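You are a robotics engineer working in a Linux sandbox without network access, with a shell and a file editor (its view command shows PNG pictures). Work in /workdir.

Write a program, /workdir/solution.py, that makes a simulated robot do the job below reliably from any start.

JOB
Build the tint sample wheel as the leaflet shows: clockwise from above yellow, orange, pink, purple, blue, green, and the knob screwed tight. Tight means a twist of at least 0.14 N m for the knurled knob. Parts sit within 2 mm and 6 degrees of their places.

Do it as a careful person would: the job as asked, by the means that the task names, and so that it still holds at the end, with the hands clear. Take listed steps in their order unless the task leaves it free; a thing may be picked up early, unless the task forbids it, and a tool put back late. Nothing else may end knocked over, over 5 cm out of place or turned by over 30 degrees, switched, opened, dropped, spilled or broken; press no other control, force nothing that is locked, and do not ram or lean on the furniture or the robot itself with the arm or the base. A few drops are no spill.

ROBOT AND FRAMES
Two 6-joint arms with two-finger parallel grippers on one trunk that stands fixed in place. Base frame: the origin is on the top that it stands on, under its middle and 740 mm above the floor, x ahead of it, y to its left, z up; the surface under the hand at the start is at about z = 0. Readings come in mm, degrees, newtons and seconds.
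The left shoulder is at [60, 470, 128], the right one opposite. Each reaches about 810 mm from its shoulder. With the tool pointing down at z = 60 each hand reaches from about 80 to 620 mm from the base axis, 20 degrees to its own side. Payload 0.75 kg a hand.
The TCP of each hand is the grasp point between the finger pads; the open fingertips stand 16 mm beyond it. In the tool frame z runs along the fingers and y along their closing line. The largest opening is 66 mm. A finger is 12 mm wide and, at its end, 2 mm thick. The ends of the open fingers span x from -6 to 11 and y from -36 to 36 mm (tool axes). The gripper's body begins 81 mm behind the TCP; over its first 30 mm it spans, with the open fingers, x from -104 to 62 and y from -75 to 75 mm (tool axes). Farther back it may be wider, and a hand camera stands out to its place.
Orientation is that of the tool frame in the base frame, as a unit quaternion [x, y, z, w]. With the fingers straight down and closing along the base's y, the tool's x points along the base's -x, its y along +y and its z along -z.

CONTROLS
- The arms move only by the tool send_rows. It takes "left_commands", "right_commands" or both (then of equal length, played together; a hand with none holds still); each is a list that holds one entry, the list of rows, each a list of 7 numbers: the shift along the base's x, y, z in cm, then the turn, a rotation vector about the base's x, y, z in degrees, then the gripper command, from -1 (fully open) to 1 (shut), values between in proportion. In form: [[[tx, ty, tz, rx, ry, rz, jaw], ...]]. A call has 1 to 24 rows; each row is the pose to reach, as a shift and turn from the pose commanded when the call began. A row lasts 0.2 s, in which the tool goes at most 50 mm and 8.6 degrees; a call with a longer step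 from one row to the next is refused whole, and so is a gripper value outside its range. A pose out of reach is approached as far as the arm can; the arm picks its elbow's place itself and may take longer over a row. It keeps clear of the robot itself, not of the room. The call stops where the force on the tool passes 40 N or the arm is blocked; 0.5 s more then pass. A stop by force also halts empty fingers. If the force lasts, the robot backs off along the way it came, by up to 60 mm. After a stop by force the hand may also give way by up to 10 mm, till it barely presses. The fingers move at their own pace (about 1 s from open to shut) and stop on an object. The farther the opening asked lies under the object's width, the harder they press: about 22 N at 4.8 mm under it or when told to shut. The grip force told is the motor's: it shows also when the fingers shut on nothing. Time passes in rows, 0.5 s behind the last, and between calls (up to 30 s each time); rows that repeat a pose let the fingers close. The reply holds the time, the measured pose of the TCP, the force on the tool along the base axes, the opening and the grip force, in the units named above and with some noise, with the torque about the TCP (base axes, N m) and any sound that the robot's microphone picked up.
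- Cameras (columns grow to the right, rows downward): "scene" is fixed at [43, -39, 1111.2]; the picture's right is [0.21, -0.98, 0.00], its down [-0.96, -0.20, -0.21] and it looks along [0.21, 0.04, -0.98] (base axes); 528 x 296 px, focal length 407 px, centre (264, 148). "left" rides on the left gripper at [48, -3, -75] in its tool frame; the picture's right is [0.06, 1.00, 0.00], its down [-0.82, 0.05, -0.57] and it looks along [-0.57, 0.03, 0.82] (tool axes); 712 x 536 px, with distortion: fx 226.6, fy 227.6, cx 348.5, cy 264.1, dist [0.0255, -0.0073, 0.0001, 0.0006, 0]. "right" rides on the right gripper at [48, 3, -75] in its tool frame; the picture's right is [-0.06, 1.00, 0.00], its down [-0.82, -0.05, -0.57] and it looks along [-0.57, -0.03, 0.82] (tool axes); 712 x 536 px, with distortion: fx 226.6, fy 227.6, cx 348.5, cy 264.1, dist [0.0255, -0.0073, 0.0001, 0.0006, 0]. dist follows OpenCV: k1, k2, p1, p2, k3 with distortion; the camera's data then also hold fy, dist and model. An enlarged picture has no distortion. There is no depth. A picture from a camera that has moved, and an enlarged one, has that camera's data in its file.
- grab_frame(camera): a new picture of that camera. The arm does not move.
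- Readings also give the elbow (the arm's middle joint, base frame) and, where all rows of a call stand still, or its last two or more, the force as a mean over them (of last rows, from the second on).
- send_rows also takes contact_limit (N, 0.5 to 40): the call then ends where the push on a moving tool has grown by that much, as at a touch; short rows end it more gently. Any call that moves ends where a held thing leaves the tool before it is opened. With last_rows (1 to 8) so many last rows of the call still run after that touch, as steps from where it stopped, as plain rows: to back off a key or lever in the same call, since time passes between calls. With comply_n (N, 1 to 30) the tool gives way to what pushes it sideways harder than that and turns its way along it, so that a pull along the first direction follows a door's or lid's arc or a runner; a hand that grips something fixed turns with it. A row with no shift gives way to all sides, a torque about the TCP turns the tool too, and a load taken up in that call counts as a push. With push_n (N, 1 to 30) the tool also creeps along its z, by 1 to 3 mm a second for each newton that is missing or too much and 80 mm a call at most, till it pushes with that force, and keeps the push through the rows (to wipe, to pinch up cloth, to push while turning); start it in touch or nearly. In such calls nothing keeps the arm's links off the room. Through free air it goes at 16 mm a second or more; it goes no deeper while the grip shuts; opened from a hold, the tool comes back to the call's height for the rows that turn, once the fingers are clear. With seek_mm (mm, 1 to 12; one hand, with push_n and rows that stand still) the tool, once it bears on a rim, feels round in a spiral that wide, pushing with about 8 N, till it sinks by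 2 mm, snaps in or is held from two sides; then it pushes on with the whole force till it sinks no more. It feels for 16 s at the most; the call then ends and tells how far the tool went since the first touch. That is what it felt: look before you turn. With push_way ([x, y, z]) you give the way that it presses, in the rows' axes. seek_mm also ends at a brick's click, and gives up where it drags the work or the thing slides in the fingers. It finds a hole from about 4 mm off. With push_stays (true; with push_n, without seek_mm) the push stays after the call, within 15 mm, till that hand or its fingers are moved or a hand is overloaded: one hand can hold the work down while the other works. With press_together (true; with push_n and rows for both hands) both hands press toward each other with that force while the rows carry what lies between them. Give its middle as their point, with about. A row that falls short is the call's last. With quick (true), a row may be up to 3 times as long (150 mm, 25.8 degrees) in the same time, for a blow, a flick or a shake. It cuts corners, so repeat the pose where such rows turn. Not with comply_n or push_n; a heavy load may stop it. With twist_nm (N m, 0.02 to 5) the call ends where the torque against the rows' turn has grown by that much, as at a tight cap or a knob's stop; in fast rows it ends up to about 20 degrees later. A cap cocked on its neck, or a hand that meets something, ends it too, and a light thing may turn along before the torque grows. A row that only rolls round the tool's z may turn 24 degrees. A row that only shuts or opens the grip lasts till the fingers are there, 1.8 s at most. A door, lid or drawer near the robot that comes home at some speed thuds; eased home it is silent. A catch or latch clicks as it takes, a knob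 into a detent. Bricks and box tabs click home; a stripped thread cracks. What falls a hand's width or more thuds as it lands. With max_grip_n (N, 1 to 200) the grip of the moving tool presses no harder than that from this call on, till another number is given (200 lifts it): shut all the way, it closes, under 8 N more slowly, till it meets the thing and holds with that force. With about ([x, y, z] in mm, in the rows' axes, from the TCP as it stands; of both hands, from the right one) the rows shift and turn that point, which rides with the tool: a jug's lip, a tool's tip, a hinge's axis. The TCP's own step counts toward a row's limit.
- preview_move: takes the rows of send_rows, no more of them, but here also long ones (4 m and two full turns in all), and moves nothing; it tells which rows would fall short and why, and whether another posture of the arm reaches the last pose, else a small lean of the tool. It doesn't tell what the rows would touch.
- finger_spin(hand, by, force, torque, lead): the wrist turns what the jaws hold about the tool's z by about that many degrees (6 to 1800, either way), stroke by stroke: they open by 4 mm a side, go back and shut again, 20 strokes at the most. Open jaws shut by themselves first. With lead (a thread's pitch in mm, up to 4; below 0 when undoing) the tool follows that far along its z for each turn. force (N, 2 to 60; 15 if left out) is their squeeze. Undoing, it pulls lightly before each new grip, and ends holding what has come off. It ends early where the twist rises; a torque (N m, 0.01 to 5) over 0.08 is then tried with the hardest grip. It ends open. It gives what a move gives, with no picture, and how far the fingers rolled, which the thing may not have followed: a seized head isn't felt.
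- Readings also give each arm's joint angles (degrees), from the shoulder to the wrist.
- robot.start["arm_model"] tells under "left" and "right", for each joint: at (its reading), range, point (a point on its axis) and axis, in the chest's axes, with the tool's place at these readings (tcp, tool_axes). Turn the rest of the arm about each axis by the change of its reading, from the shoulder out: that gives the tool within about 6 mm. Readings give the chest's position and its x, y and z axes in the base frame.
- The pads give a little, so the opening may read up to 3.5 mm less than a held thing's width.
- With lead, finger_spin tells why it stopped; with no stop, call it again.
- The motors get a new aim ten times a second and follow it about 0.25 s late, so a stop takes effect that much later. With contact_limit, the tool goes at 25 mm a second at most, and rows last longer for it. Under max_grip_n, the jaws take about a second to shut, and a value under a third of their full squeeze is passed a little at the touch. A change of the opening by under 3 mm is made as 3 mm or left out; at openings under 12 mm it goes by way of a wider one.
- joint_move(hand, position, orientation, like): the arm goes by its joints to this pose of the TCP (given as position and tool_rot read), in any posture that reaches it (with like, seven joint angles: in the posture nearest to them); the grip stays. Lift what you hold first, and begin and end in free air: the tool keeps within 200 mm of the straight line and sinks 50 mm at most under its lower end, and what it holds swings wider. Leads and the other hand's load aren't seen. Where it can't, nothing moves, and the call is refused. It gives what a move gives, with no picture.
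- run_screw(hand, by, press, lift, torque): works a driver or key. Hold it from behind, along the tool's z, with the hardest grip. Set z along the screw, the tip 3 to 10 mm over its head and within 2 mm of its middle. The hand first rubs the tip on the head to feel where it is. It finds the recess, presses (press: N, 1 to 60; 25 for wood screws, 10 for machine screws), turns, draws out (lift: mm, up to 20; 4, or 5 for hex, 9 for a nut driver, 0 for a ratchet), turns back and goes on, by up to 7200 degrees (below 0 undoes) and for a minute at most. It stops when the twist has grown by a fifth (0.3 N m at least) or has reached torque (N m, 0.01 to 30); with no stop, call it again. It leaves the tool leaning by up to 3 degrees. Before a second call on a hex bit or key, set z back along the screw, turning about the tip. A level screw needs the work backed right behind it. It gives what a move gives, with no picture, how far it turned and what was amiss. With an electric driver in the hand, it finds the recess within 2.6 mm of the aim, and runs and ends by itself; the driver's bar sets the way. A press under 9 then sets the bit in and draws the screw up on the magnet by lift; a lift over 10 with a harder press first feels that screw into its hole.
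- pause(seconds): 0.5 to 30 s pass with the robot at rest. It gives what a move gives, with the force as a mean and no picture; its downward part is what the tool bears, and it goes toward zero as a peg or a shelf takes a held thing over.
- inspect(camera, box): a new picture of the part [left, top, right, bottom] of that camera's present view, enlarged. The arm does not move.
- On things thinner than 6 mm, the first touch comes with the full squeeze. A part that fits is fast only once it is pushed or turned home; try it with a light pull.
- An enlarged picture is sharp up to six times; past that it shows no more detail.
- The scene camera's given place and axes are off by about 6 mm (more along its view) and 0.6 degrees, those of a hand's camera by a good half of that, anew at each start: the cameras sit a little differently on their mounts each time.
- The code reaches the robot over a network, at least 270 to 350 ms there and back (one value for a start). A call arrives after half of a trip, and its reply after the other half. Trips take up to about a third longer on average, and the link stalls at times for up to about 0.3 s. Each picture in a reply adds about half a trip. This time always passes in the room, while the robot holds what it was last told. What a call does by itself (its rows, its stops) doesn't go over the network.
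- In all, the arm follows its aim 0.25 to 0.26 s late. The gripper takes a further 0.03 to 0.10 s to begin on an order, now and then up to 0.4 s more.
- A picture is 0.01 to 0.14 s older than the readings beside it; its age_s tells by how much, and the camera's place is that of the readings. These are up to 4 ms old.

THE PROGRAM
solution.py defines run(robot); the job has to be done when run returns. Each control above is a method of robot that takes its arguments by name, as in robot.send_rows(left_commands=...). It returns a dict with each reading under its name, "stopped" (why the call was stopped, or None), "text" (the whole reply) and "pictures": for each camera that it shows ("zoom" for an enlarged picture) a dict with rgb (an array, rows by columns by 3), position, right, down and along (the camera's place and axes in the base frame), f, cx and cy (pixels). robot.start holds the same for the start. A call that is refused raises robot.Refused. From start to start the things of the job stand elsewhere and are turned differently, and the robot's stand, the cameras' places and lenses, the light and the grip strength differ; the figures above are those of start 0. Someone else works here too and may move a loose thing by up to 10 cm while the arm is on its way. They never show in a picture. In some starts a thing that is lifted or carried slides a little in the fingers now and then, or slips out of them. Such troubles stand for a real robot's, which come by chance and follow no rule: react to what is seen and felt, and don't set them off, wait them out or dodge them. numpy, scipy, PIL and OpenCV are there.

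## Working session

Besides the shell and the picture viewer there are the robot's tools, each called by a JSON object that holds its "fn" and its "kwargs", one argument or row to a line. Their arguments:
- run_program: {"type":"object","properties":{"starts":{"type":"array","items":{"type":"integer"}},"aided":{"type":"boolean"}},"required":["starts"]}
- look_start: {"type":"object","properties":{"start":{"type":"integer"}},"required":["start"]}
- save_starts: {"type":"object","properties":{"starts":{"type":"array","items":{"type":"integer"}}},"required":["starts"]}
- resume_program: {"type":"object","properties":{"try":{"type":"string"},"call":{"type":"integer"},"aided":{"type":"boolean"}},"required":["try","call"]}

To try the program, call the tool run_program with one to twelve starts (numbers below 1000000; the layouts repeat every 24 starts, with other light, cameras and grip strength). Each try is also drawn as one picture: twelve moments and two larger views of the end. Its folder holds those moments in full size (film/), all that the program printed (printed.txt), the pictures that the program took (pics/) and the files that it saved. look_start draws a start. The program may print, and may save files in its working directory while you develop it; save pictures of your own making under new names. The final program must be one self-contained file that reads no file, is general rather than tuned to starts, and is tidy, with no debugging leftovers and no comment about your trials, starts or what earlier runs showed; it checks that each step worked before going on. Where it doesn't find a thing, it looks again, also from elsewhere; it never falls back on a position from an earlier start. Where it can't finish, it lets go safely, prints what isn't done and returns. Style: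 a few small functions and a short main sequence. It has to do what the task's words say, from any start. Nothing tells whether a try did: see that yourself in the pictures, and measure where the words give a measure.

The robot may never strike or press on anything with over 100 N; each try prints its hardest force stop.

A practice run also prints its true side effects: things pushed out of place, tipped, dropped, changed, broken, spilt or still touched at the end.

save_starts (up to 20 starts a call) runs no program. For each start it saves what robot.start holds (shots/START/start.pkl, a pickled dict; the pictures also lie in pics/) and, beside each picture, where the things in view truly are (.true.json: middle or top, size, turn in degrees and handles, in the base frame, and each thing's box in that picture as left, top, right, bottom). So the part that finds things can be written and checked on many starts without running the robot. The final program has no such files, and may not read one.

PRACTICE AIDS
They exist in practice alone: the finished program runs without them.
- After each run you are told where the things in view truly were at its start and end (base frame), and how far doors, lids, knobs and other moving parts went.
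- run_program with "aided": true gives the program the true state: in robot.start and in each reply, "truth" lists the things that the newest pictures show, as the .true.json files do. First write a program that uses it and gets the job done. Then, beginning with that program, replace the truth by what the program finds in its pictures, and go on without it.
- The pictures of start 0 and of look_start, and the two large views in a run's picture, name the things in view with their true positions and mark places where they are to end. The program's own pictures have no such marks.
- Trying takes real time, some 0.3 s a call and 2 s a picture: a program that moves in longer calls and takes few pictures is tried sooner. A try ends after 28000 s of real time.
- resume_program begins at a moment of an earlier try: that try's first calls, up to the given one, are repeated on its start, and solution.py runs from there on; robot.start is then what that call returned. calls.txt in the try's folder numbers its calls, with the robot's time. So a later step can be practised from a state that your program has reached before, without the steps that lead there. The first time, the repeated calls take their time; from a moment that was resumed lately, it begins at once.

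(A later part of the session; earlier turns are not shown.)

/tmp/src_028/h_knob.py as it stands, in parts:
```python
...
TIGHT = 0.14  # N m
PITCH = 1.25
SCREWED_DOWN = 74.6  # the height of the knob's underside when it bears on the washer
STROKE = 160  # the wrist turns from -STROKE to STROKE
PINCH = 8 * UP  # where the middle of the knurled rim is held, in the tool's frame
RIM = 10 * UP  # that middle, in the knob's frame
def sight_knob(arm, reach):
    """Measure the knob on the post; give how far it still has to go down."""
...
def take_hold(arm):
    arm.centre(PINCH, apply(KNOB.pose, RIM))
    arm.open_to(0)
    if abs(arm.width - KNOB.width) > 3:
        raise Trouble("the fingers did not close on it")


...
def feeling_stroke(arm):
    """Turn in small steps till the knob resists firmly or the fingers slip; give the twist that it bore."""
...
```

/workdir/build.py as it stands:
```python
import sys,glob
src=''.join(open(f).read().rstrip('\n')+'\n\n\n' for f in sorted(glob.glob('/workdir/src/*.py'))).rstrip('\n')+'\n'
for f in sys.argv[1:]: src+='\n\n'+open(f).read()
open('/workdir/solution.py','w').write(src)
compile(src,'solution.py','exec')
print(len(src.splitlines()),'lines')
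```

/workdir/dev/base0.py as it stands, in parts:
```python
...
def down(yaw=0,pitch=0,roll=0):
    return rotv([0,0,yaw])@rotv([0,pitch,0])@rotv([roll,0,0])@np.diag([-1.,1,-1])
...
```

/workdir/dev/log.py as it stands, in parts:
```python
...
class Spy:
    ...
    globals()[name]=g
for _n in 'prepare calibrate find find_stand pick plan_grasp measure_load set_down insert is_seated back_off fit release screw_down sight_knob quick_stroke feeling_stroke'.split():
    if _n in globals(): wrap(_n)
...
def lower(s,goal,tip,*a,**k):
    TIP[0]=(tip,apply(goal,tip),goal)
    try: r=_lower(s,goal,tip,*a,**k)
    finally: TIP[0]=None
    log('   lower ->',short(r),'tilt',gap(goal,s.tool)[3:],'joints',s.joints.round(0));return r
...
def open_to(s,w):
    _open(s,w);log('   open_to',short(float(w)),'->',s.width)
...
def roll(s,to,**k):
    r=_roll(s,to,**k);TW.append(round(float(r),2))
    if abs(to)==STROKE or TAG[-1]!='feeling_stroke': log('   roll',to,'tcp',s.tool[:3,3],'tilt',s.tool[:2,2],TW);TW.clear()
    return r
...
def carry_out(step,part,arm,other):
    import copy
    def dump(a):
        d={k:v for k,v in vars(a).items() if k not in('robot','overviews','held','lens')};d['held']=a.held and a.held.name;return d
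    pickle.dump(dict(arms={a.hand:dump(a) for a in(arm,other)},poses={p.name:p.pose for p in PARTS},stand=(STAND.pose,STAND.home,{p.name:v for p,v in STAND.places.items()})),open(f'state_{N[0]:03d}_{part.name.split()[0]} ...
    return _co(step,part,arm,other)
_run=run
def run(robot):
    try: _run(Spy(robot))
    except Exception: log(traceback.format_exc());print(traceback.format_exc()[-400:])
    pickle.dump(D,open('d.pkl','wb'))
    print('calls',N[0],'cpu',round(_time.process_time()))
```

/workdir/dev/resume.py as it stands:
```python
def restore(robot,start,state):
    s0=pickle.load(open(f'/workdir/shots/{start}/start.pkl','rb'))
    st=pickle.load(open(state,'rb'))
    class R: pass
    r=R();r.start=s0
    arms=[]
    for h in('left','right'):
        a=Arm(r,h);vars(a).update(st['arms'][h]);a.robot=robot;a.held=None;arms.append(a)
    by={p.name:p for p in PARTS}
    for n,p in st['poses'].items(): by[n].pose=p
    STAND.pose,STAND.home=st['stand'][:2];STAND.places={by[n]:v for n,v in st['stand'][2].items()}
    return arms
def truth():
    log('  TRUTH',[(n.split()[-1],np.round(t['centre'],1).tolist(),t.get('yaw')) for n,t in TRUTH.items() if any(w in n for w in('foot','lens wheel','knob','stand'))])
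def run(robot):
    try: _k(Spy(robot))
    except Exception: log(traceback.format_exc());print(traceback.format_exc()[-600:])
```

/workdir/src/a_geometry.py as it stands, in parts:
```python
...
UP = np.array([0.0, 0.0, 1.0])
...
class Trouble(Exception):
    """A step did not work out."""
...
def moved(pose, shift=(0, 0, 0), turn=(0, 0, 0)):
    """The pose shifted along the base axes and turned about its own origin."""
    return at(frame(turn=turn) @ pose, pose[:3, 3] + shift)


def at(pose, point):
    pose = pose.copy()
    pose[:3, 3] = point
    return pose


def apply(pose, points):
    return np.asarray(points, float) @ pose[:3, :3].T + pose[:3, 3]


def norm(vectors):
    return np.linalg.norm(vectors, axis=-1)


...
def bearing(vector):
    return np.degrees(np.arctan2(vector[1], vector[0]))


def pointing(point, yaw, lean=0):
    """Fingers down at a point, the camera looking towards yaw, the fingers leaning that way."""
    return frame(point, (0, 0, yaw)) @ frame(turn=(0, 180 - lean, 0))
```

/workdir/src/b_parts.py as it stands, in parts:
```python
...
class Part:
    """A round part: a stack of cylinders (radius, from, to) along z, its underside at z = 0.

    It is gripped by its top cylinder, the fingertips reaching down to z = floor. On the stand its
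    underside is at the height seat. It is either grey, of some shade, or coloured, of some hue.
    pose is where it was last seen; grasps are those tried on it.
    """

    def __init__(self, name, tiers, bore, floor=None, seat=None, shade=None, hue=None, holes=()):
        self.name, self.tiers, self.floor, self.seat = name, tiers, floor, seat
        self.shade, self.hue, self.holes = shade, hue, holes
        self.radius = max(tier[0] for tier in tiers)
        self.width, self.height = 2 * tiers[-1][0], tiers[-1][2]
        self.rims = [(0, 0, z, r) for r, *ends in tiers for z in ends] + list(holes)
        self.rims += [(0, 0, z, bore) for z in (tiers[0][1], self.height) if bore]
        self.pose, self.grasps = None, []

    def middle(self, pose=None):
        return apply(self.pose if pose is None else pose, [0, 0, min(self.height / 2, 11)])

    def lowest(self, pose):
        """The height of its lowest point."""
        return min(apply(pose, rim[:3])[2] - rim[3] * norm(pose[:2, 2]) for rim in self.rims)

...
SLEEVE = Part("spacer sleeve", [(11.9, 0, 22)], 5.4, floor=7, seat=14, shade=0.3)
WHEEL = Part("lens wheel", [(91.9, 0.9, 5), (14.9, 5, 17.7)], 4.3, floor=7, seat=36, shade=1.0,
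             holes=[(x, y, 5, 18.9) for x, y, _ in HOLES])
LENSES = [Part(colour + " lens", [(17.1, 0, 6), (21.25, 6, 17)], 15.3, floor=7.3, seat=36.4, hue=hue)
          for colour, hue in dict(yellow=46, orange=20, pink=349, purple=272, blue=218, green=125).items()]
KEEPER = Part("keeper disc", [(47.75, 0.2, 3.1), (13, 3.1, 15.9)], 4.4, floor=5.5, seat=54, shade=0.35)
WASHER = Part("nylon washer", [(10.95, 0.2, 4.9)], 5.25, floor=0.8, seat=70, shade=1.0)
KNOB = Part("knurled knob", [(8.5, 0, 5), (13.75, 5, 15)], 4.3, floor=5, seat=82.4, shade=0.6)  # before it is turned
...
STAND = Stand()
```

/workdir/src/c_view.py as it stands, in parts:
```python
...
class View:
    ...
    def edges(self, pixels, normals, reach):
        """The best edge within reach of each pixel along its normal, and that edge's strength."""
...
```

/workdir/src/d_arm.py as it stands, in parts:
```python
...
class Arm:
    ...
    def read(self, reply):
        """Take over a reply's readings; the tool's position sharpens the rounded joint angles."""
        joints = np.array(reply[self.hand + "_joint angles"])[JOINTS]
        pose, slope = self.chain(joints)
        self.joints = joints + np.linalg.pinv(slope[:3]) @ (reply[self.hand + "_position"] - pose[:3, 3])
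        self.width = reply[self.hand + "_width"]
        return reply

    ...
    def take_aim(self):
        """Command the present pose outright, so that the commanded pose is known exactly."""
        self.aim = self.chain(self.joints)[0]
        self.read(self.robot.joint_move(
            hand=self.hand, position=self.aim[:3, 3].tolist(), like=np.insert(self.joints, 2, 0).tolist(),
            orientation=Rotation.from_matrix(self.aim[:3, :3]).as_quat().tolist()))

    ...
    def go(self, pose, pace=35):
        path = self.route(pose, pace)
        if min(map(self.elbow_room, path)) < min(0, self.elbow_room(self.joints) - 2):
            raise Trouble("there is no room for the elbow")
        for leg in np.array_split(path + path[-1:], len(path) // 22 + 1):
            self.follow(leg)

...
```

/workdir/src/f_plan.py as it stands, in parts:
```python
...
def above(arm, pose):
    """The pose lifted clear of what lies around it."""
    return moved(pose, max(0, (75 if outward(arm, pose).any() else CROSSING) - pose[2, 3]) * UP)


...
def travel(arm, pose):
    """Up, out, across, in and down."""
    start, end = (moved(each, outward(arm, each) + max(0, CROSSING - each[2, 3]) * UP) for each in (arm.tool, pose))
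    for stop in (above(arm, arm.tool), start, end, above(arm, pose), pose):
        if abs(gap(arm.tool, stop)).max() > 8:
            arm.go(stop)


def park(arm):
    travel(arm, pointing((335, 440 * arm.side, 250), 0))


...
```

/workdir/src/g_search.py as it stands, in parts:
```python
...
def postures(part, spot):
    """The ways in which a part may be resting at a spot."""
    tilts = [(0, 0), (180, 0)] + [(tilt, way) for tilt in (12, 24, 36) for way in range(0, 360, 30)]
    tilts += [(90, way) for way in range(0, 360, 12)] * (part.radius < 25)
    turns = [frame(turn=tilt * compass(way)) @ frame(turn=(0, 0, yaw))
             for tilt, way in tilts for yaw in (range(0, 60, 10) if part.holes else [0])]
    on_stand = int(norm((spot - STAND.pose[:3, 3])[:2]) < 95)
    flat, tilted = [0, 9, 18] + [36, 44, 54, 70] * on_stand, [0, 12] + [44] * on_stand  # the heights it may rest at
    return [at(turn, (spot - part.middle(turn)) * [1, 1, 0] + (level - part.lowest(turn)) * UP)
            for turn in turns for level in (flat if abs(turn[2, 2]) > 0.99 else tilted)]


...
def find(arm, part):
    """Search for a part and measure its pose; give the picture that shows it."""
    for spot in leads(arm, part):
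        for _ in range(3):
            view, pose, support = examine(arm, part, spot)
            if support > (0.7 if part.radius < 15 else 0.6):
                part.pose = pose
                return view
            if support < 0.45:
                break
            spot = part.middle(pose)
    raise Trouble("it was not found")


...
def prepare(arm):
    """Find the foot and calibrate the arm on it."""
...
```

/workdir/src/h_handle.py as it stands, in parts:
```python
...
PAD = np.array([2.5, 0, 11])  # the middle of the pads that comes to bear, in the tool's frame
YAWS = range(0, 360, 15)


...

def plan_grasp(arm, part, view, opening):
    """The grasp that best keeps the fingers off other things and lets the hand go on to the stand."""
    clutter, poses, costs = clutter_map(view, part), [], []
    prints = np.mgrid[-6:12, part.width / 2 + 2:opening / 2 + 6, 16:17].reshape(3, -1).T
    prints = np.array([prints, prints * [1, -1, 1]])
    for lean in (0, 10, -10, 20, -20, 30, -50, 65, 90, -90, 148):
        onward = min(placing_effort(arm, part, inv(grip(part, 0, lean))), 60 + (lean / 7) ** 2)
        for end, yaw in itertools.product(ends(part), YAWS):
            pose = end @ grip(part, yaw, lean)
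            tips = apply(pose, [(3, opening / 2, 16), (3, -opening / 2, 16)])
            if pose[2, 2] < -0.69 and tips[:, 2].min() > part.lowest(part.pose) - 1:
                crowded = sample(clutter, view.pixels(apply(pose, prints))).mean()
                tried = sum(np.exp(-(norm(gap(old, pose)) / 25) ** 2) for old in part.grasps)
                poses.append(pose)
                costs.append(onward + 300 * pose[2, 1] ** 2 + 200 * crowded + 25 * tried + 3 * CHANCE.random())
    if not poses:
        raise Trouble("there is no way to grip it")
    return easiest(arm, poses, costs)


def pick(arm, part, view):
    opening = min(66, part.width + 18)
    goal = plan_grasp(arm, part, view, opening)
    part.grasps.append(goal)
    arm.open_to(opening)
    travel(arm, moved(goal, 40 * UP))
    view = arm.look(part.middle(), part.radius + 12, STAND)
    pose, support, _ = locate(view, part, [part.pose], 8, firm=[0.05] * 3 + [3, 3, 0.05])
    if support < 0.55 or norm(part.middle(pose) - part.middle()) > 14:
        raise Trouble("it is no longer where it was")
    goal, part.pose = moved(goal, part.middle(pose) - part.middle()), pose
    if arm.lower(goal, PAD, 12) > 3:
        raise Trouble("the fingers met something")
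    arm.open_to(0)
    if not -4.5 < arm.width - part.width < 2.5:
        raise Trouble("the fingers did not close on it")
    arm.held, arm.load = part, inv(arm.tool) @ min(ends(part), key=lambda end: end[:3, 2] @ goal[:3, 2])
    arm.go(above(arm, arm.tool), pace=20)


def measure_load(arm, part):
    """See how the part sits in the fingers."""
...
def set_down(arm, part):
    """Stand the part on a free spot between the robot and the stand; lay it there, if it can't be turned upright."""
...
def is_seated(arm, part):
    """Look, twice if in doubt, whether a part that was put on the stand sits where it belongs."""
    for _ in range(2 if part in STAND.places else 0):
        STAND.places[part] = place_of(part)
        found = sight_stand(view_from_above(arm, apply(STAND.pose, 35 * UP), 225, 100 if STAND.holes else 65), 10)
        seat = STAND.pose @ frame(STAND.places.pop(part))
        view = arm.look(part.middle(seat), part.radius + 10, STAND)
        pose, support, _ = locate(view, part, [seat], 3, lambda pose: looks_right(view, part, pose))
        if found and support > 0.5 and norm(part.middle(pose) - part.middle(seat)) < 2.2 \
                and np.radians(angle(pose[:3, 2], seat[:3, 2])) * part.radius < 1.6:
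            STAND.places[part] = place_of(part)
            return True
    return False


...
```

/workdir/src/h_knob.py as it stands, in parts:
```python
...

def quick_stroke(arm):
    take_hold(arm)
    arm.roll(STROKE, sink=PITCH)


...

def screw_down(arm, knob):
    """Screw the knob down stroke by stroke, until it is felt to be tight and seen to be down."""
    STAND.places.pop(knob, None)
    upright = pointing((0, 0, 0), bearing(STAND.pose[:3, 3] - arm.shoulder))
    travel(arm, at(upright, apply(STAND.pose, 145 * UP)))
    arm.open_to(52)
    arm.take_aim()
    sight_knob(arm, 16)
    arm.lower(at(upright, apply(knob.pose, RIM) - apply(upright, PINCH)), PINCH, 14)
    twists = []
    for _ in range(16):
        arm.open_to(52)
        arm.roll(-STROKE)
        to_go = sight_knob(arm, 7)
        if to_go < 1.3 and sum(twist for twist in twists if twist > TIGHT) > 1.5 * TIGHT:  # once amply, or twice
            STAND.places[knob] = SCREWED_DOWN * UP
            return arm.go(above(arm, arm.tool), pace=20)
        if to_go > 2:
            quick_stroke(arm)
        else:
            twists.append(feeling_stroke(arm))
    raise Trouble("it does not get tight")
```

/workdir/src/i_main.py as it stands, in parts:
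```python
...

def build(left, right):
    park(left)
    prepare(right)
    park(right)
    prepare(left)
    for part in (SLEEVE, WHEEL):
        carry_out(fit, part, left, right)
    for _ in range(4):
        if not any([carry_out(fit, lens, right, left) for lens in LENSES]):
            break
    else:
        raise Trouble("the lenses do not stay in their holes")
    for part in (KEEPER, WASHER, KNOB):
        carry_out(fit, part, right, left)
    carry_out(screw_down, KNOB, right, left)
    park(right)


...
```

```bash
cd /workdir && cp -r src /tmp/src_035 && python3 - <<'EOF'
import re
def sub(f,a,b):
    s=open(f).read(); assert s.count(a)==1,(f,a,s.count(a)); open(f,'w').write(s.replace(a,b))
P='src/b_parts.py'
sub(P,'''    pose is where it was last seen; grasps are those tried on it.
    """

    def __init__(self, name, tiers, bore, floor=None, seat=None, shade=None, hue=None, holes=()):
        self.name, self.tiers, self.floor, self.seat = name, tiers, floor, seat
        self.shade, self.hue, self.holes = shade, hue, holes
''','''    A true fit to a picture finds at least the share sure of its edges.
    pose is where it was last seen; grasps are those tried on it.
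    """

    def __init__(self, name, tiers, bore, floor=None, seat=None, shade=None, hue=None, holes=(), sure=0.7):
        self.name, self.tiers, self.floor, self.seat = name, tiers, floor, seat
        self.shade, self.hue, self.holes, self.sure = shade, hue, holes, sure
''')
sub(P,'floor=5.5, seat=54, shade=0.35)','floor=5.5, seat=54, shade=0.35, sure=0.55)')
G='src/g_search.py'
sub(G,'''    tilts = [(0, 0), (180, 0)] + [(tilt, way) for tilt in (12, 24, 36) for way in range(0, 360, 30)]
    tilts += [(90, way) for way in range(0, 360, 12)] * (part.radius < 25)
''','''    tilts = [(0, 0), (180, 0), *itertools.product((12, 24, 36), range(0, 360, 30))]
    if part.radius < 25:
        tilts += [*itertools.product([90], range(0, 360, 12)), *itertools.product((150, 165), range(0, 360, 30))]
''')
sub(G,'[36, 44, 54, 70] * on_stand','[36, 44, 54, 70, 82] * on_stand')
sub(G,'if support > (0.7 if part.radius < 15 else 0.6):','if support > part.sure:')
H='src/h_handle.py'
sub(H,'''def plan_grasp(''','''def meets_wheel(pose, opening):
    """Whether the fingers would touch the wheel at this pose or on their last bit down to it."""
    points = apply(inv(STAND.pose) @ pose, FINGERS * [1, opening / 2, 1])
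    return STAND.holes and ((norm(points[:, :2]) < WHEEL.radius + 2) & (abs(points[:, 2] - 32) < 8)).any()


def way_out(part):
    """The shift that draws a part out from under the wheel's rim, if it has fallen there."""
    offset = (part.middle() - STAND.pose[:3, 3]) * [1, 1, 0]
    if not STAND.holes or part.middle()[2] > WHEEL.seat:
        return 0 * offset
    return offset * max(0, (WHEEL.radius + part.radius + 15) / norm(offset) - 1)


def plan_grasp(''')
sub(H,'''YAWS = range(0, 360, 15)
''','''FINGERS = np.array([(x, side, 16 - back) for back in range(0, 66, 5) for side in (-1, 1)
                    for x in (-4 - 0.3 * back, 10 + 0.42 * back)])  # points along their edges
YAWS = range(0, 360, 15)
''')
sub(H,'(0, 10, -10, 20, -20, 30, -50, 65, 90, -90, 148)','(0, 10, -10, 20, -20, 30, 45, -50, 65, 90, -90, 135, 148)')
sub(H,'if pose[2, 2] < -0.69 and tips[:, 2].min() > part.lowest(part.pose) - 1:','if pose[2, 2] < -0.69 and tips[:, 2].min() > part.lowest(part.pose) - 1 and not meets_wheel(pose, opening):')
sub(H,'''    goal = plan_grasp(arm, part, view, opening)
''','''    goal, out = plan_grasp(arm, part, view, opening), way_out(part)
''')
sub(H,'travel(arm, moved(goal, 40 * UP))','travel(arm, moved(goal, out + 40 * UP))')
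sub(H,'''goal[:3, 2])
    arm.go(above(arm, arm.tool), pace=20)
''','''goal[:3, 2])
    if out.any():
        arm.go(moved(arm.tool, out + 4 * UP), pace=10)
    arm.go(above(arm, arm.tool), pace=20)
''')
sub(H,'if found and support > 0.5 and norm','if found and support > part.sure and norm')
open(H,'a').write('''

def take_off(arm, part):
    """Lift a part off the post and put it aside."""
    STAND.places.pop(part, None)
    view = find(arm, part)
    if norm((part.middle() - STAND.pose[:3, 3])[:2]) < WHEEL.radius:
        pick(arm, part, view)
        measure_load(arm, part)
        set_down(arm, part)
''')
K='src/h_knob.py'
sub(K,'''def quick_stroke(arm):
    take_hold(arm)
    arm.roll(STROKE, sink=PITCH)
''','''def wind_back(arm, way):
    """Let go and turn the wrist back for a stroke down (way 1) or up (-1); give how far the knob is from down."""
    arm.open_to(52)
    arm.roll(-way * STROKE)
    return sight_knob(arm, 7)


def quick_stroke(arm, way):
    take_hold(arm)
    arm.roll(way * STROKE, sink=way * PITCH)
''')
s=open(K).read(); s=s[:s.index('def screw_down')]+'''def reach_for_knob(arm):
    """Bring the open hand down round the knob, in line with the post."""
    STAND.places.pop(KNOB, None)
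    upright = pointing((0, 0, 0), bearing(STAND.pose[:3, 3] - arm.shoulder))
    travel(arm, at(upright, apply(STAND.pose, 145 * UP)))
    arm.open_to(52)
    arm.take_aim()
    sight_knob(arm, 16)
    arm.lower(at(upright, apply(KNOB.pose, RIM) - apply(upright, PINCH)), PINCH, 14)


def screw_down(arm, knob):
    """Screw the knob down stroke by stroke, until it is felt to be tight and seen to be down."""
    reach_for_knob(arm)
    twists = []
    for _ in range(16):
        to_go = wind_back(arm, 1)
        if to_go < 1.3 and sum(twist for twist in twists if twist > TIGHT) > 1.5 * TIGHT:  # once amply, or twice
            STAND.places[knob] = SCREWED_DOWN * UP
            return arm.go(above(arm, arm.tool), pace=20)
        if to_go > 2:
            quick_stroke(arm, 1)
        else:
            twists.append(feeling_stroke(arm))
    raise Trouble("it does not get tight")


def unscrew(arm, knob):
    """Undo the knob until it sits loose on the end of the post."""
    reach_for_knob(arm)
    heights = []
    for _ in range(16):
        heights.append(SCREWED_DOWN + wind_back(arm, -1))
        if sum(height > knob.seat - PITCH for height in heights) == 3:
            return arm.go(above(arm, arm.tool), pace=20)
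        quick_stroke(arm, -1)
    raise Trouble("it does not come loose")
'''
open(K,'w').write(s)
M='src/i_main.py'
s=open(M).read(); a=s.index('def build('); b=s.index('def run(')
s=s[:a]+'''def fit_lenses(arm, other):
    """Go round the wheel until a whole round finds every lens in its hole."""
    for _ in range(4):
        if not any([carry_out(fit, lens, arm, other) for lens in LENSES]):
            return
    raise Trouble("the lenses do not stay in their holes")


def close_up(arm, other):
    """Put the keeper, washer and knob on and tighten; tell whether all is still in place beneath the knob."""
    for part in (KEEPER, WASHER, KNOB):
        carry_out(fit, part, arm, other)
    carry_out(screw_down, KNOB, arm, other)
    return KNOB.pose[2, 3] > SCREWED_DOWN - WASHER.height / 2 and all(is_seated(arm, lens) for lens in LENSES)


def open_up(arm, other):
    carry_out(unscrew, KNOB, arm, other)
    for part in (KNOB, WASHER, KEEPER):
        carry_out(take_off, part, arm, other)


def build(left, right):
    for arm, other in ((right, left), (left, right)):
        park(other)
        prepare(arm)
    for part in (SLEEVE, WHEEL):
        carry_out(fit, part, left, right)
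    for attempt in range(3):
        if attempt:
            open_up(right, left)
        fit_lenses(right, left)
        if close_up(right, left):
            return park(right)
        print("A part has left its place under the knob.")
    raise Trouble("the parts do not stay in their places")


'''+s[b:]
open(M,'w').write(s)
EOF
sed -i "s/screw_down sight_knob quick_stroke/screw_down unscrew take_off close_up sight_knob quick_stroke/" dev/log.py
python3 build.py dev/log.py; awk 'length>120{print FILENAME": "FNR}' src/*.py; grep -h "< sight_knob" runs/0{27,34,35}*/log.txt | awk '{print $4}' | sort -g | head -5 | tr '\n' ' '; ls shots | tr '\n' ' '; cat dev/k4.py | head -20
```

```text
1338 lines
-0.28 -0.25 -0.24 -0.18 -0.14 0 1 10 11 2 3 4 5 6 7 8 9 def _k(robot):
    left,arm=restore(robot,5,'/workdir/runs/023_start5/state_574_knurled.pkl')
    knob=KNOB
    STAND.places.pop(knob, None)
    upright = pointing((0, 0, 0), bearing(STAND.pose[:3, 3] - arm.shoulder))
    travel(arm, at(upright, apply(STAND.pose, 145 * UP)))
    arm.open_to(52)
    arm.take_aim()
    sight_knob(arm, 16);truth()
    PINCH[0]=0
    arm.lower(at(upright, apply(knob.pose, RIM) - apply(upright, PINCH)), PINCH, 14)
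    def sweep_(way,see):
        for a in way*np.arange(-120,161,40):
            _roll(arm,a)
            s=f'   a {a} tcp {arm.tool[:3,3]} F {np.array(LAST[0]["right_force"])} M {LAST[0]["right_moment"]} w {arm.width}'
            if see:
                v=arm.look(apply(arm.tool,[0,0,10]),22)
                pose,sup,_=_locate(v,KNOB,[at(knob.pose,knob.pose[:3,3]+z*UP) for z in (-1,0)],5)
                if pose is not None: s+=f' knob {pose[:3,3]} in tool {apply(inv(arm.tool),apply(pose,RIM))} {sup:.2f}'
            log(s)
```

{"fn": "save_starts", "kwargs": {
  "starts": [51,53]
}}

```text
shots/51: start.pkl, pics/000_scene.true.json, pics/000_right.true.json, pics/000_left.true.json
shots/53: start.pkl, pics/000_scene.true.json, pics/000_right.true.json, pics/000_left.true.json
```

```bash
cd /workdir && cat > dev/k5.py <<'EOF'
def _k(robot):
    left,right=restore(robot,53,'/workdir/runs/035_start53/state_1108_knurled.pkl')
    for a in (left,right):
        a.read(robot.start);a.lag=np.zeros(6);a.jaw=float(np.clip(1-a.width/33,-1,1))
    right.take_aim()
    sight_knob(right,7)
    STAND.places[KNOB]=SCREWED_DOWN*UP
    right.go(above(right,right.tool),pace=20)
    print([is_seated(right,l) for l in LENSES])
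    open_up(right,left)
    fit_lenses(right,left)
    print(close_up(right,left))
    park(right)
    pickle.dump(D,open('d.pkl','wb'))
EOF
python3 build.py dev/log.py dev/resume.py dev/k5.py
```

```text
1373 lines
```

{"fn": "resume_program", "kwargs": {
  "try": "035_start53",
  "call": 1276
}}

```text
start 53: the program ran to its end; ended at 3552 s after 739 calls; force stops 0; side effects: none; picture: runs/039_start53/film.png
truly, at the start (base frame, mm): spacer sleeve middle [222.0, 186.0, 12.0], turned 89.0 degrees; lens wheel middle [400.0, 237.0, 27.0], turned -90.0 degrees; yellow sample lens middle [339.0, -325.0, 21.0], turned -90.0 degrees; orange sample lens middle [244.0, -188.0, 15.0], turned 176.0 degrees; pink sample lens middle [454.0, -467.0, 14.0], turned -111.0 degrees; purple sample lens middle [188.0, -425.0, 9.0], turned -26.0 degrees; blue sample lens middle [333.0, -207.0, 21.0], turned 52.0 degrees; green sample lens middle [206.0, -300.0, 9.0], turned -169.0 degrees; keeper disc middle [429.0, -257.0, 20.0], turned -90.0 degrees; nylon washer middle [429.0, -350.0, 22.0], turned -90.0 degrees; knurled knob middle [402.0, -395.0, 20.0], turned 48.0 degrees; right tint wheel parts board middle [359.0, -325.0, 12.0], turned -90.0 degrees; left tint wheel parts board middle [383.0, 219.0, 12.0], turned -90.0 degrees; wheel foot middle [359.0, -45.0, 45.0], turned -90.0 degrees
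truly, at the end (base frame, mm): lens wheel middle [361.0, -41.0, 45.0], turned -101.0 degrees; yellow sample lens middle [423.0, -53.0, 45.0], turned -103.0 degrees; orange sample lens middle [382.0, -102.0, 45.0], turned 143.0 degrees; pink sample lens middle [319.0, -90.0, 45.0], turned -83.0 degrees; purple sample lens middle [298.0, -29.0, 45.0], turned 113.0 degrees; blue sample lens middle [340.0, 19.0, 45.0], turned 137.0 degrees; green sample lens middle [402.0, 7.0, 45.0], turned 137.0 degrees; keeper disc middle [360.0, -41.0, 62.0], turned -50.0 degrees; nylon washer middle [360.0, -41.0, 72.0], turned -95.0 degrees; knurled knob middle [360.0, -41.0, 83.0], turned 35.0 degrees; right tint wheel parts board middle [359.0, -325.0, 12.0], turned -90.0 degrees; left tint wheel parts board middle [381.0, 221.0, 12.0], turned -90.0 degrees
[True, True, False, True, False, True]
keeper disc: it cannot be set down there
True
```

```bash
cd /workdir; R=runs/039_start53; grep -v '^\[[0-9]*\]        ' $R/log.txt | grep "locate\|! \|< sight_knob\|< feeling\|> take_off\|> unscrew\|> set_down\|> close_up\|lower ->\|STOPPED\|TEXT" | grep -v "locate knurled knob sup 0.[89].*d \[" | cut -c1-170 | head -150
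```

```text
[2] < sight_knob -0.05
[8]    locate STAND sup 0.56 n 659 <[366.87 -49.33  -0.57] z[ 0. -0.  1.]> d [-0.54 -0.58  0.06  0.22  0.06  6.72]
[9]    locate yellow lens sup 0.93 n 109 <[430.12 -57.38  35.36] z[0.   0.01 1.  ]> d [-0.42 -0.04 -0.16 -0.39 -0.02  0.  ]
[12]    locate STAND sup 0.54 n 621 <[366.98 -49.21  -0.93] z[0. 0. 1.]> d [ 0.11  0.12 -0.36 -0.06 -0.09 -0.1 ]
[13]    locate orange lens sup 0.90 n 115 <[ 391.82 -108.15   35.41] z[ 0.01 -0.01  1.  ]> d [-0.01  0.07 -0.    0.61  0.18 -0.  ]
[15]    locate STAND sup 0.52 n 599 <[367.   -49.18  -0.99] z[0. 0. 1.]> d [ 0.02  0.03 -0.06 -0.    0.05  0.  ]
[16]    locate pink lens sup 0.00 n 0 None 
[19]    locate STAND sup 0.59 n 675 <[366.89 -49.16  -0.94] z[0. 0. 1.]> d [-0.1   0.02  0.05 -0.01 -0.07  0.08]
[20]    locate pink lens sup 0.00 n 0 None 
[23]    locate STAND sup 0.65 n 692 <[367.02 -49.35  -1.05] z[0.01 0.   1.  ]> d [ 0.13 -0.19 -0.12 -0.08  0.27  0.01]
[24]    locate purple lens sup 0.89 n 73 <[304.12 -41.6   36.35] z[-0.01  0.01  1.  ]> d [ 0.32 -0.32  0.54 -0.65 -0.72  0.01]
[28]    locate STAND sup 0.64 n 701 <[366.79 -49.24  -0.37] z[ 0. -0.  1.]> d [-0.24  0.11  0.68  0.18 -0.19 -0.01]
[29]    locate blue lens sup 0.43 n 47 <[340.71  17.35  34.96] z[-0.06 -0.11  0.99]> d [-1.41  7.64 -1.24  6.53 -3.44 -0.03]
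[32]    locate STAND sup 0.56 n 612 <[366.91 -49.43  -0.81] z[0. 0. 1.]> d [ 0.12 -0.18 -0.44 -0.12  0.02 -0.07]
[33]    locate blue lens sup 0.35 n 40 <[341.14  15.69  35.27] z[-0.11 -0.07  0.99]> d [-1.19  6.06 -0.37  4.3  -6.42 -0.01]
[35]    locate STAND sup 0.63 n 654 <[367.   -49.41  -0.85] z[0. 0. 1.]> d [ 0.1   0.01 -0.05  0.04 -0.07 -0.02]
[36]    locate green lens sup 0.93 n 94 <[405.47   1.45  35.01] z[ 0. -0.  1.]> d [-0.41 -0.07 -0.4   0.05 -0.12 -0.  ]
[36] > unscrew right knurled knob
[40] < sight_knob 0.83
[45]    lower -> -1.37 tilt [-0.44 -0.21  0.63] joints [54. 36. 62.  1. 83.  3.]
[48] < sight_knob 0.12
[57] < sight_knob 1.21
[68] < sight_knob 2.25
[80] < sight_knob 3.41
[88] < sight_knob 4.51
[102] < sight_knob 5.82
[116] < sight_knob 6.81
[131] < sight_knob 7.58
[148] < sight_knob 7.54
[149] > take_off right knurled knob
[154]    locate knurled knob sup 0.86 n 78 <[367.02 -48.38  82.79] z[-0.01  0.    1.  ]> 
[165]    lower -> -0.55 tilt [ 0.1  -0.22  0.16] joints [53. 28. 74.  3. 69. -6.]
[168] > set_down right knurled knob
[182]    lower -> 0.17 tilt [ 0.1  -0.18 -0.18] joints [ 61.   8. 123.   1.  39.   4.]
[184] > take_off right nylon washer
[187]    locate nylon washer sup 0.77 n 43 <[366.77 -48.37  71.23] z[-0.29 -0.08  0.95]> 
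[192]    locate nylon washer sup 0.67 n 32 <[367.34 -48.12  69.61] z[-0.28 -0.08  0.96]> d [ 0.58  0.25 -1.62 -0.07  0.07 -0.01]
[197]    lower -> 0.19 tilt [-0.25  0.48 -0.39] joints [ 58.  27.  80. -11.  62.  51.]
[200]    locate nylon washer sup 0.70 n 46 <[367.58 -49.21 116.81] z[-0.01  0.01  1.  ]> d [-0.77 -0.19  2.67 -4.54 15.6  -0.15]
[200] > set_down right nylon washer
[214]    lower -> 0.50 tilt [-1.05  0.38 -0.76] joints [ 73.  19. 108.  -4.  40.  21.]
[216] > take_off right keeper disc
[219]    locate keeper disc sup 0.72 n 177 <[367.51 -48.11  52.95] z[-0. -0.  1.]> 
[224]    locate keeper disc sup 0.84 n 151 <[367.46 -47.9   53.  ] z[ 0.   -0.01  1.  ]> d [-0.05  0.21  0.05  0.09  0.25  0.  ]
[230]    lower -> 0.21 tilt [-0.15 -0.07  0.23] joints [54. 30. 77.  1. 65.  7.]
[233]    locate keeper disc sup 0.78 n 99 <[367.8  -47.63 112.68] z[0.   0.01 1.  ]> d [-0.44 -0.44  2.99  0.23 -0.48  0.  ]
[233] > set_down right keeper disc
[246]    lower -> 15.64 tilt [-0.92  0.53 -1.07] joints [ 66.  10. 116.  -3.  47.  28.]
[246] ! set_down Trouble('it cannot be set down there')
[246] ! take_off Trouble('it cannot be set down there')
[246] > set_down right keeper disc
[259]    lower -> 13.57 tilt [-1.1   1.17  0.99] joints [ 52.   8. 119.  10.  48. -41.]
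[265]    locate STAND sup 0.76 n 767 <[367.14 -48.35  -0.63] z[0.01 0.   1.  ]> d [-0.47 -0.92  0.22 -0.05  0.38 -0.42]
[265] > take_off right keeper disc
[269]    locate keeper disc sup 0.68 n 174 <[ 260.14 -175.02   14.6 ] z[ 0.04 -0.03  1.  ]> 
[272]    locate STAND sup 0.65 n 612 <[366.97 -48.47  -1.23] z[0.01 0.   1.  ]> d [-0.16 -0.12 -0.6  -0.03 -0.14  0.02]
[273]    locate yellow lens sup 0.99 n 146 <[430.37 -56.89  35.11] z[-0.  0.  1.]> d [-0.29  0.07  0.4  -0.13 -0.55  0.  ]
[276]    locate STAND sup 0.68 n 641 <[366.63 -48.18  -1.28] z[ 0.01 -0.01  1.  ]> d [-0.34  0.29 -0.05  0.5   0.35  0.16]
[277]    locate orange lens sup 0.91 n 103 <[ 391.25 -108.11   35.91] z[0.02 0.   1.  ]> d [-0.34 -0.54  1.54 -0.52  0.44  0.01]
[281]    locate pink lens sup 0.00 n 0 None 
[293]    locate pink lens sup 0.97 n 139 <[232.87 -87.15   0.37] z[-0.  0.  1.]> 
[298]    locate pink lens sup 0.99 n 137 <[233.1  -86.91   0.02] z[0. 0. 1.]> d [ 0.23  0.24 -0.35 -0.    0.14 -0.  ]
[304]    lower -> -0.42 tilt [-0.33 -0.36  0.03] joints [ 66.  22. 100.   1.  59. -16.]
[310]    locate pink lens sup 0.97 n 126 <[327.18 -98.86  65.64] z[-0.01 -0.01  1.  ]> d [ 0.74 -0.28  2.28 -0.01 -0.28  0.08]
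[311]    locate STAND sup 0.55 n 209 <[367.65 -48.58  -1.1 ] z[0.   0.01 1.  ]> d [ 1.02 -0.4   0.18 -0.79 -0.59 -0.33]
[316]    lower -> 0.43 tilt [-0.32  0.61 -0.17] joints [54. 26. 85.  1. 71. -6.]
[321]    locate STAND sup 0.77 n 753 <[367.01 -48.74  -0.96] z[0.01 0.01 1.  ]> d [-0.64 -0.16  0.13  0.05  0.27 -0.2 ]
[322]    locate pink lens sup 0.86 n 103 <[327.69 -98.54  36.4 ] z[ 0.01 -0.01  1.  ]> d [-0.16  0.39  0.36  0.63 -0.   -0.01]
[325]    locate STAND sup 0.66 n 670 <[366.79 -48.64  -1.07] z[0.01 0.   1.  ]> d [-0.22  0.11 -0.1   0.14  0.17  0.18]
[326]    locate purple lens sup 0.94 n 136 <[304.47 -39.85  35.96] z[-0.    0.01  1.  ]> d [ 0.68 -0.1  -0.03 -0.11 -0.84  0.  ]
[329]    locate blue lens sup 0.82 n 178 <[340.96  18.05  58.4 ] z[-0.  0. -1.]> 
[335]    locate blue lens sup 0.96 n 182 <[340.95  18.4   59.01] z[-0. -0. -1.]> d [-0.01  0.35  0.61 -0.28  0.01  0.  ]
[340]    lower -> 0.20 tilt [-0.33 -0.49 -0.26] joints [ 76.  47.  60. -45.  81. -73.]
[343]    locate blue lens sup 0.95 n 168 <[340.71  20.98 136.29] z[-0.01 -0.01 -1.  ]> d [-1.99  1.18  1.14 -0.07 -0.15  0.  ]
[343] > set_down right blue lens
[353]    lower -> -0.17 tilt [ 0.25 -0.76  0.36] joints [ 58.   6. 134.  77.  21. -98.]
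[358]    locate blue lens sup 0.24 n 50 <[ 209.58 -122.57   19.71] z[-0.01 -0.09 -1.  ]> 
[361]    locate blue lens sup 0.00 n 0 None 
[373]    locate blue lens sup 0.93 n 133 <[ 208.66 -125.3    -0.14] z[0. 0. 1.]> 
[378]    locate blue lens sup 0.92 n 134 <[ 208.25 -125.     -0.5 ] z[0. 0. 1.]> d [-0.42  0.3  -0.36  0.07  0.03 -0.  ]
[386]    lower -> -0.17 tilt [-1.01 -2.05  3.76] joints [ 58.   5. 132.  45.  26. -73.]
[392]    locate blue lens sup 0.90 n 133 <[342.68  12.29  66.51] z[-0.   -0.01  1.  ]> d [ 0.04 -1.58  2.42 -0.12  0.21  0.  ]
[393]    locate STAND sup 0.67 n 262 <[367.34 -48.37  -1.05] z[ 0.01 -0.    1.  ]> d [ 0.55  0.27  0.02  0.25 -0.22 -0.03]
[398]    lower -> 0.38 tilt [-0.04  0.84 -0.8 ] joints [ 62.  27.  88. -10.  39.  24.]
[404]    locate STAND sup 0.70 n 749 <[367.48 -48.6   -1.69] z[0. 0. 1.]> d [ 0.14 -0.23 -0.64 -0.34 -0.17 -0.32]
[405]    locate blue lens sup 0.98 n 145 <[343.95  10.45  35.2 ] z[0. 0. 1.]> d [ 0.07 -0.55  0.68  0.24  0.01 -0.  ]
[408]    locate STAND sup 0.75 n 834 <[367.59 -48.7   -1.25] z[0.01 0.01 1.  ]> d [ 0.11 -0.1   0.44 -0.04  0.08 -0.06]
[409]    locate green lens sup 0.97 n 144 <[406.66   1.73  35.49] z[ 0. -0.  1.]> d [-0.77 -0.02  0.84  0.42 -0.26 -0.  ]
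[411]    locate STAND sup 0.79 n 871 <[367.64 -48.64  -1.24] z[0.01 0.01 1.  ]> d [ 0.05  0.06  0.02 -0.02 -0.01  0.01]
[412]    locate yellow lens sup 0.97 n 143 <[430.72 -57.38  35.33] z[-0.  0.  1.]> d [-0.45  0.24  0.44  0.18 -0.55  0.  ]
[414]    locate STAND sup 0.76 n 845 <[367.63 -48.67  -1.41] z[0.01 0.01 1.  ]> d [-0.01 -0.03 -0.18  0.01  0.04  0.  ]
[415]    locate orange lens sup 0.95 n 140 <[ 391.34 -108.07   35.57] z[0. 0. 1.]> d [-0.21 -0.17  0.39  0.32 -0.24 -0.  ]
[417]    locate STAND sup 0.78 n 866 <[367.54 -48.86  -1.32] z[0.01 0.01 1.  ]> d [-0.1  -0.19  0.1  -0.04 -0.04 -0.  ]
[418]    locate pink lens sup 0.82 n 110 <[327.96 -98.65  36.2 ] z[0. 0. 1.]> d [-0.13  0.22  0.58  0.33 -0.21 -0.  ]
[421]    locate STAND sup 0.67 n 730 <[367.54 -48.7   -1.5 ] z[0.   0.01 1.  ]> d [-0.    0.16 -0.18  0.07 -0.02  0.05]
[422]    locate purple lens sup 0.95 n 136 <[304.78 -39.66  36.01] z[-0.  0.  1.]> d [ 0.41 -0.31  0.85  0.03 -0.4   0.  ]
[424]    locate STAND sup 0.65 n 712 <[367.65 -48.71  -1.6 ] z[0.   0.01 1.  ]> d [ 0.11 -0.01 -0.1  -0.02 -0.05 -0.03]
[425]    locate blue lens sup 0.98 n 144 <[343.98  10.26  35.56] z[0.01 0.   1.  ]> d [-0.09 -0.68  1.    0.25  0.1  -0.  ]
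[427]    locate STAND sup 0.68 n 741 <[367.39 -48.69  -1.64] z[0.01 0.01 1.  ]> d [-0.26  0.02 -0.04  0.03  0.06  0.04]
[428]    locate green lens sup 0.94 n 139 <[406.41   1.65  34.95] z[0. 0. 1.]> d [-0.74 -0.13  0.65  0.23 -0.15 -0.  ]
[428] > close_up right left
[432]    locate keeper disc sup 0.69 n 182 <[ 266.5  -177.13   14.36] z[ 0.03 -0.03  1.  ]> 
[437]    locate keeper disc sup 0.86 n 165 <[ 266.02 -176.93   13.98] z[ 0.03 -0.03  1.  ]> d [-0.47  0.2  -0.38 -0.06  0.09  0.  ]
[445]    lower -> -1.86 tilt [0.01 0.22 0.21] joints [ 54.   6. 123.   4.  42.   5.]
[450]    locate keeper disc sup 0.75 n 106 <[365.92 -47.37 114.19] z[-0.   -0.01  1.  ]> d [ 0.18 -0.19  2.25  0.21 -0.47 -0.  ]
[451]    locate STAND sup 0.81 n 282 <[367.7  -48.77  -1.72] z[0.   0.01 1.  ]> d [ 0.31 -0.08 -0.08 -0.3  -0.13 -0.14]
[459]    lower -> -0.16 tilt [-0.03  0.25  0.03] joints [53. 29. 72.  3. 71. -2.]
[465]    locate STAND sup 0.65 n 684 <[366.7  -48.55  -1.22] z[0.01 0.   1.  ]> d [-1.    0.21  0.5   0.51  0.56  0.42]
[466]    locate keeper disc sup 0.69 n 170 <[366.88 -48.61  53.31] z[ 0. -0.  1.]> d [-0.49 -0.14  0.54  0.14 -0.58 -0.  ]
[470]    locate nylon washer sup 0.86 n 68 <[203.36 -48.81   4.7 ] z[ 0.01  0.01 -1.  ]> 
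[476]    locate nylon washer sup 0.93 n 70 <[203.51 -48.71   5.  ] z[ 0.01  0.01 -1.  ]> d [0.15 0.1  0.3  0.03 0.13 0.  ]
[483]    lower -> -0.57 tilt [-0.33  0.16 -0.23] joints [71. 27. 93.  2. 61. -8.]
[489]    locate nylon washer sup 0.91 n 62 <[367.37 -47.92 111.44] z[0.05 0.02 1.  ]> d [ 0.57 -0.2   3.08 -1.15  2.8  -0.01]
[490]    locate STAND sup 0.65 n 348 <[367.36 -48.97  -1.68] z[0.   0.01 1.  ]> d [ 0.66 -0.42 -0.46 -0.61 -0.57 -0.28]
[497]    lower -> -1.10 tilt [ 0.47 -0.09 -0.01] joints [55. 34. 64. -0. 80.  4.]
[503]    locate STAND sup 0.62 n 692 <[367.13 -48.61  -1.22] z[0. 0. 1.]> d [-0.24  0.36  0.46  0.41  0.14  0.08]
[504]    locate nylon washer sup 0.96 n 64 <[366.69 -48.72  69.72] z[-0.01 -0.01  1.  ]> d [-0.79 -0.46  0.95  0.86 -1.01  0.  ]
[508]    locate knurled knob sup 0.96 n 86 <[ 240.6  -156.16    0.63] z[ 0. -0.  1.]> 
[520]    lower -> -1.17 tilt [-0.42 -0.05 -0.2 ] joints [ 61.  13. 114.   1.  53. -37.]
[526]    locate STAND sup 0.63 n 404 <[367.26 -49.01  -1.4 ] z[0.   0.01 1.  ]> d [ 0.14 -0.39 -0.17 -0.18 -0.16  0.03]
[534]    lower -> -0.68 tilt [-0.09  0.37 -0.13] joints [54. 37. 59.  2. 86.  0.]
[539]    locate STAND sup 0.64 n 734 <[367.31 -48.95  -1.09] z[0.01 0.01 1.  ]> d [0.05 0.05 0.3  0.15 0.22 0.01]
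[544] < sight_knob 8.37
[552]    lower -> 0.26 tilt [ 0.05 -0.09 -0.44] joints [54. 36. 61.  2. 84.  4.]
[555] < sight_knob 7.47
[568] < sight_knob 6.63
[581] < sight_knob 5.71
[600] < sight_knob 4.38
[607] < sight_knob 3.17
[617] < sight_knob 2.41
[625] < sight_knob 1.14
[690] < feeling_stroke 0.17
[694] < sight_knob 0.24
[709] < feeling_stroke 0.26
[712] < sight_knob 0.18
[718]    locate STAND sup 0.64 n 718 <[367.67 -45.73  -0.92] z[0.01 0.   1.  ]> d [-0.44 -0.86  0.17  0.02  0.   -3.17]
[719]    locate yellow lens sup 1.00 n 107 <[430.36 -58.04  35.51] z[-0.  0.  1.]> d [-0.31  0.    0.37  0.07 -0.6   0.  ]
[721]    locate STAND sup 0.65 n 736 <[367.62 -45.82  -0.98] z[0.01 0.01 1.  ]> d [-0.05 -0.1  -0.06 -0.05  0.09  0.01]
[722]    locate orange lens sup 0.90 n 113 <[ 388.46 -106.18   35.55] z[ 0.   -0.01  1.  ]> d [-0.02  0.04 -0.04  0.86 -0.28 -0.01]
[725]    locate STAND sup 0.62 n 705 <[367.4  -45.88  -0.96] z[0.01 0.   1.  ]> d [-0.23 -0.06  0.03  0.06  0.06  0.18]
[726]    locate pink lens sup 0.87 n 109 <[326.34 -93.91  36.34] z[-0.01  0.    1.  ]> d [ 0.67  0.06  0.3   0.08 -1.09  0.  ]
[729]    locate STAND sup 0.64 n 721 <[367.59 -45.9   -0.93] z[0.01 0.01 1.  ]> d [ 0.2  -0.02  0.03 -0.03 -0.1  -0.18]
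[730]    locate purple lens sup 0.92 n 115 <[305.8  -33.66  36.34] z[0.   0.01 1.  ]> d [ 0.72 -0.43  0.48 -0.21 -0.39  0.  ]
[732]    locate STAND sup 0.64 n 721 <[367.61 -45.87  -0.94] z[0.01 0.01 1.  ]> d [ 0.01  0.03 -0.01  0.    0.01  0.  ]
[733]    locate blue lens sup 0.98 n 104 <[347.64  14.31  35.78] z[ 0.01 -0.    1.  ]> d [ 0.36 -0.61  0.49  0.36  0.05 -0.  ]
[736]    locate STAND sup 0.66 n 759 <[367.44 -45.64  -1.09] z[0. 0. 1.]> d [-0.16  0.23 -0.15  0.03 -0.14  0.08]
[737]    locate green lens sup 0.97 n 101 <[409.42   2.27  35.17] z[0. 0. 1.]> d [-0.32 -0.43  0.28  0.12 -0.12 -0.  ]
```

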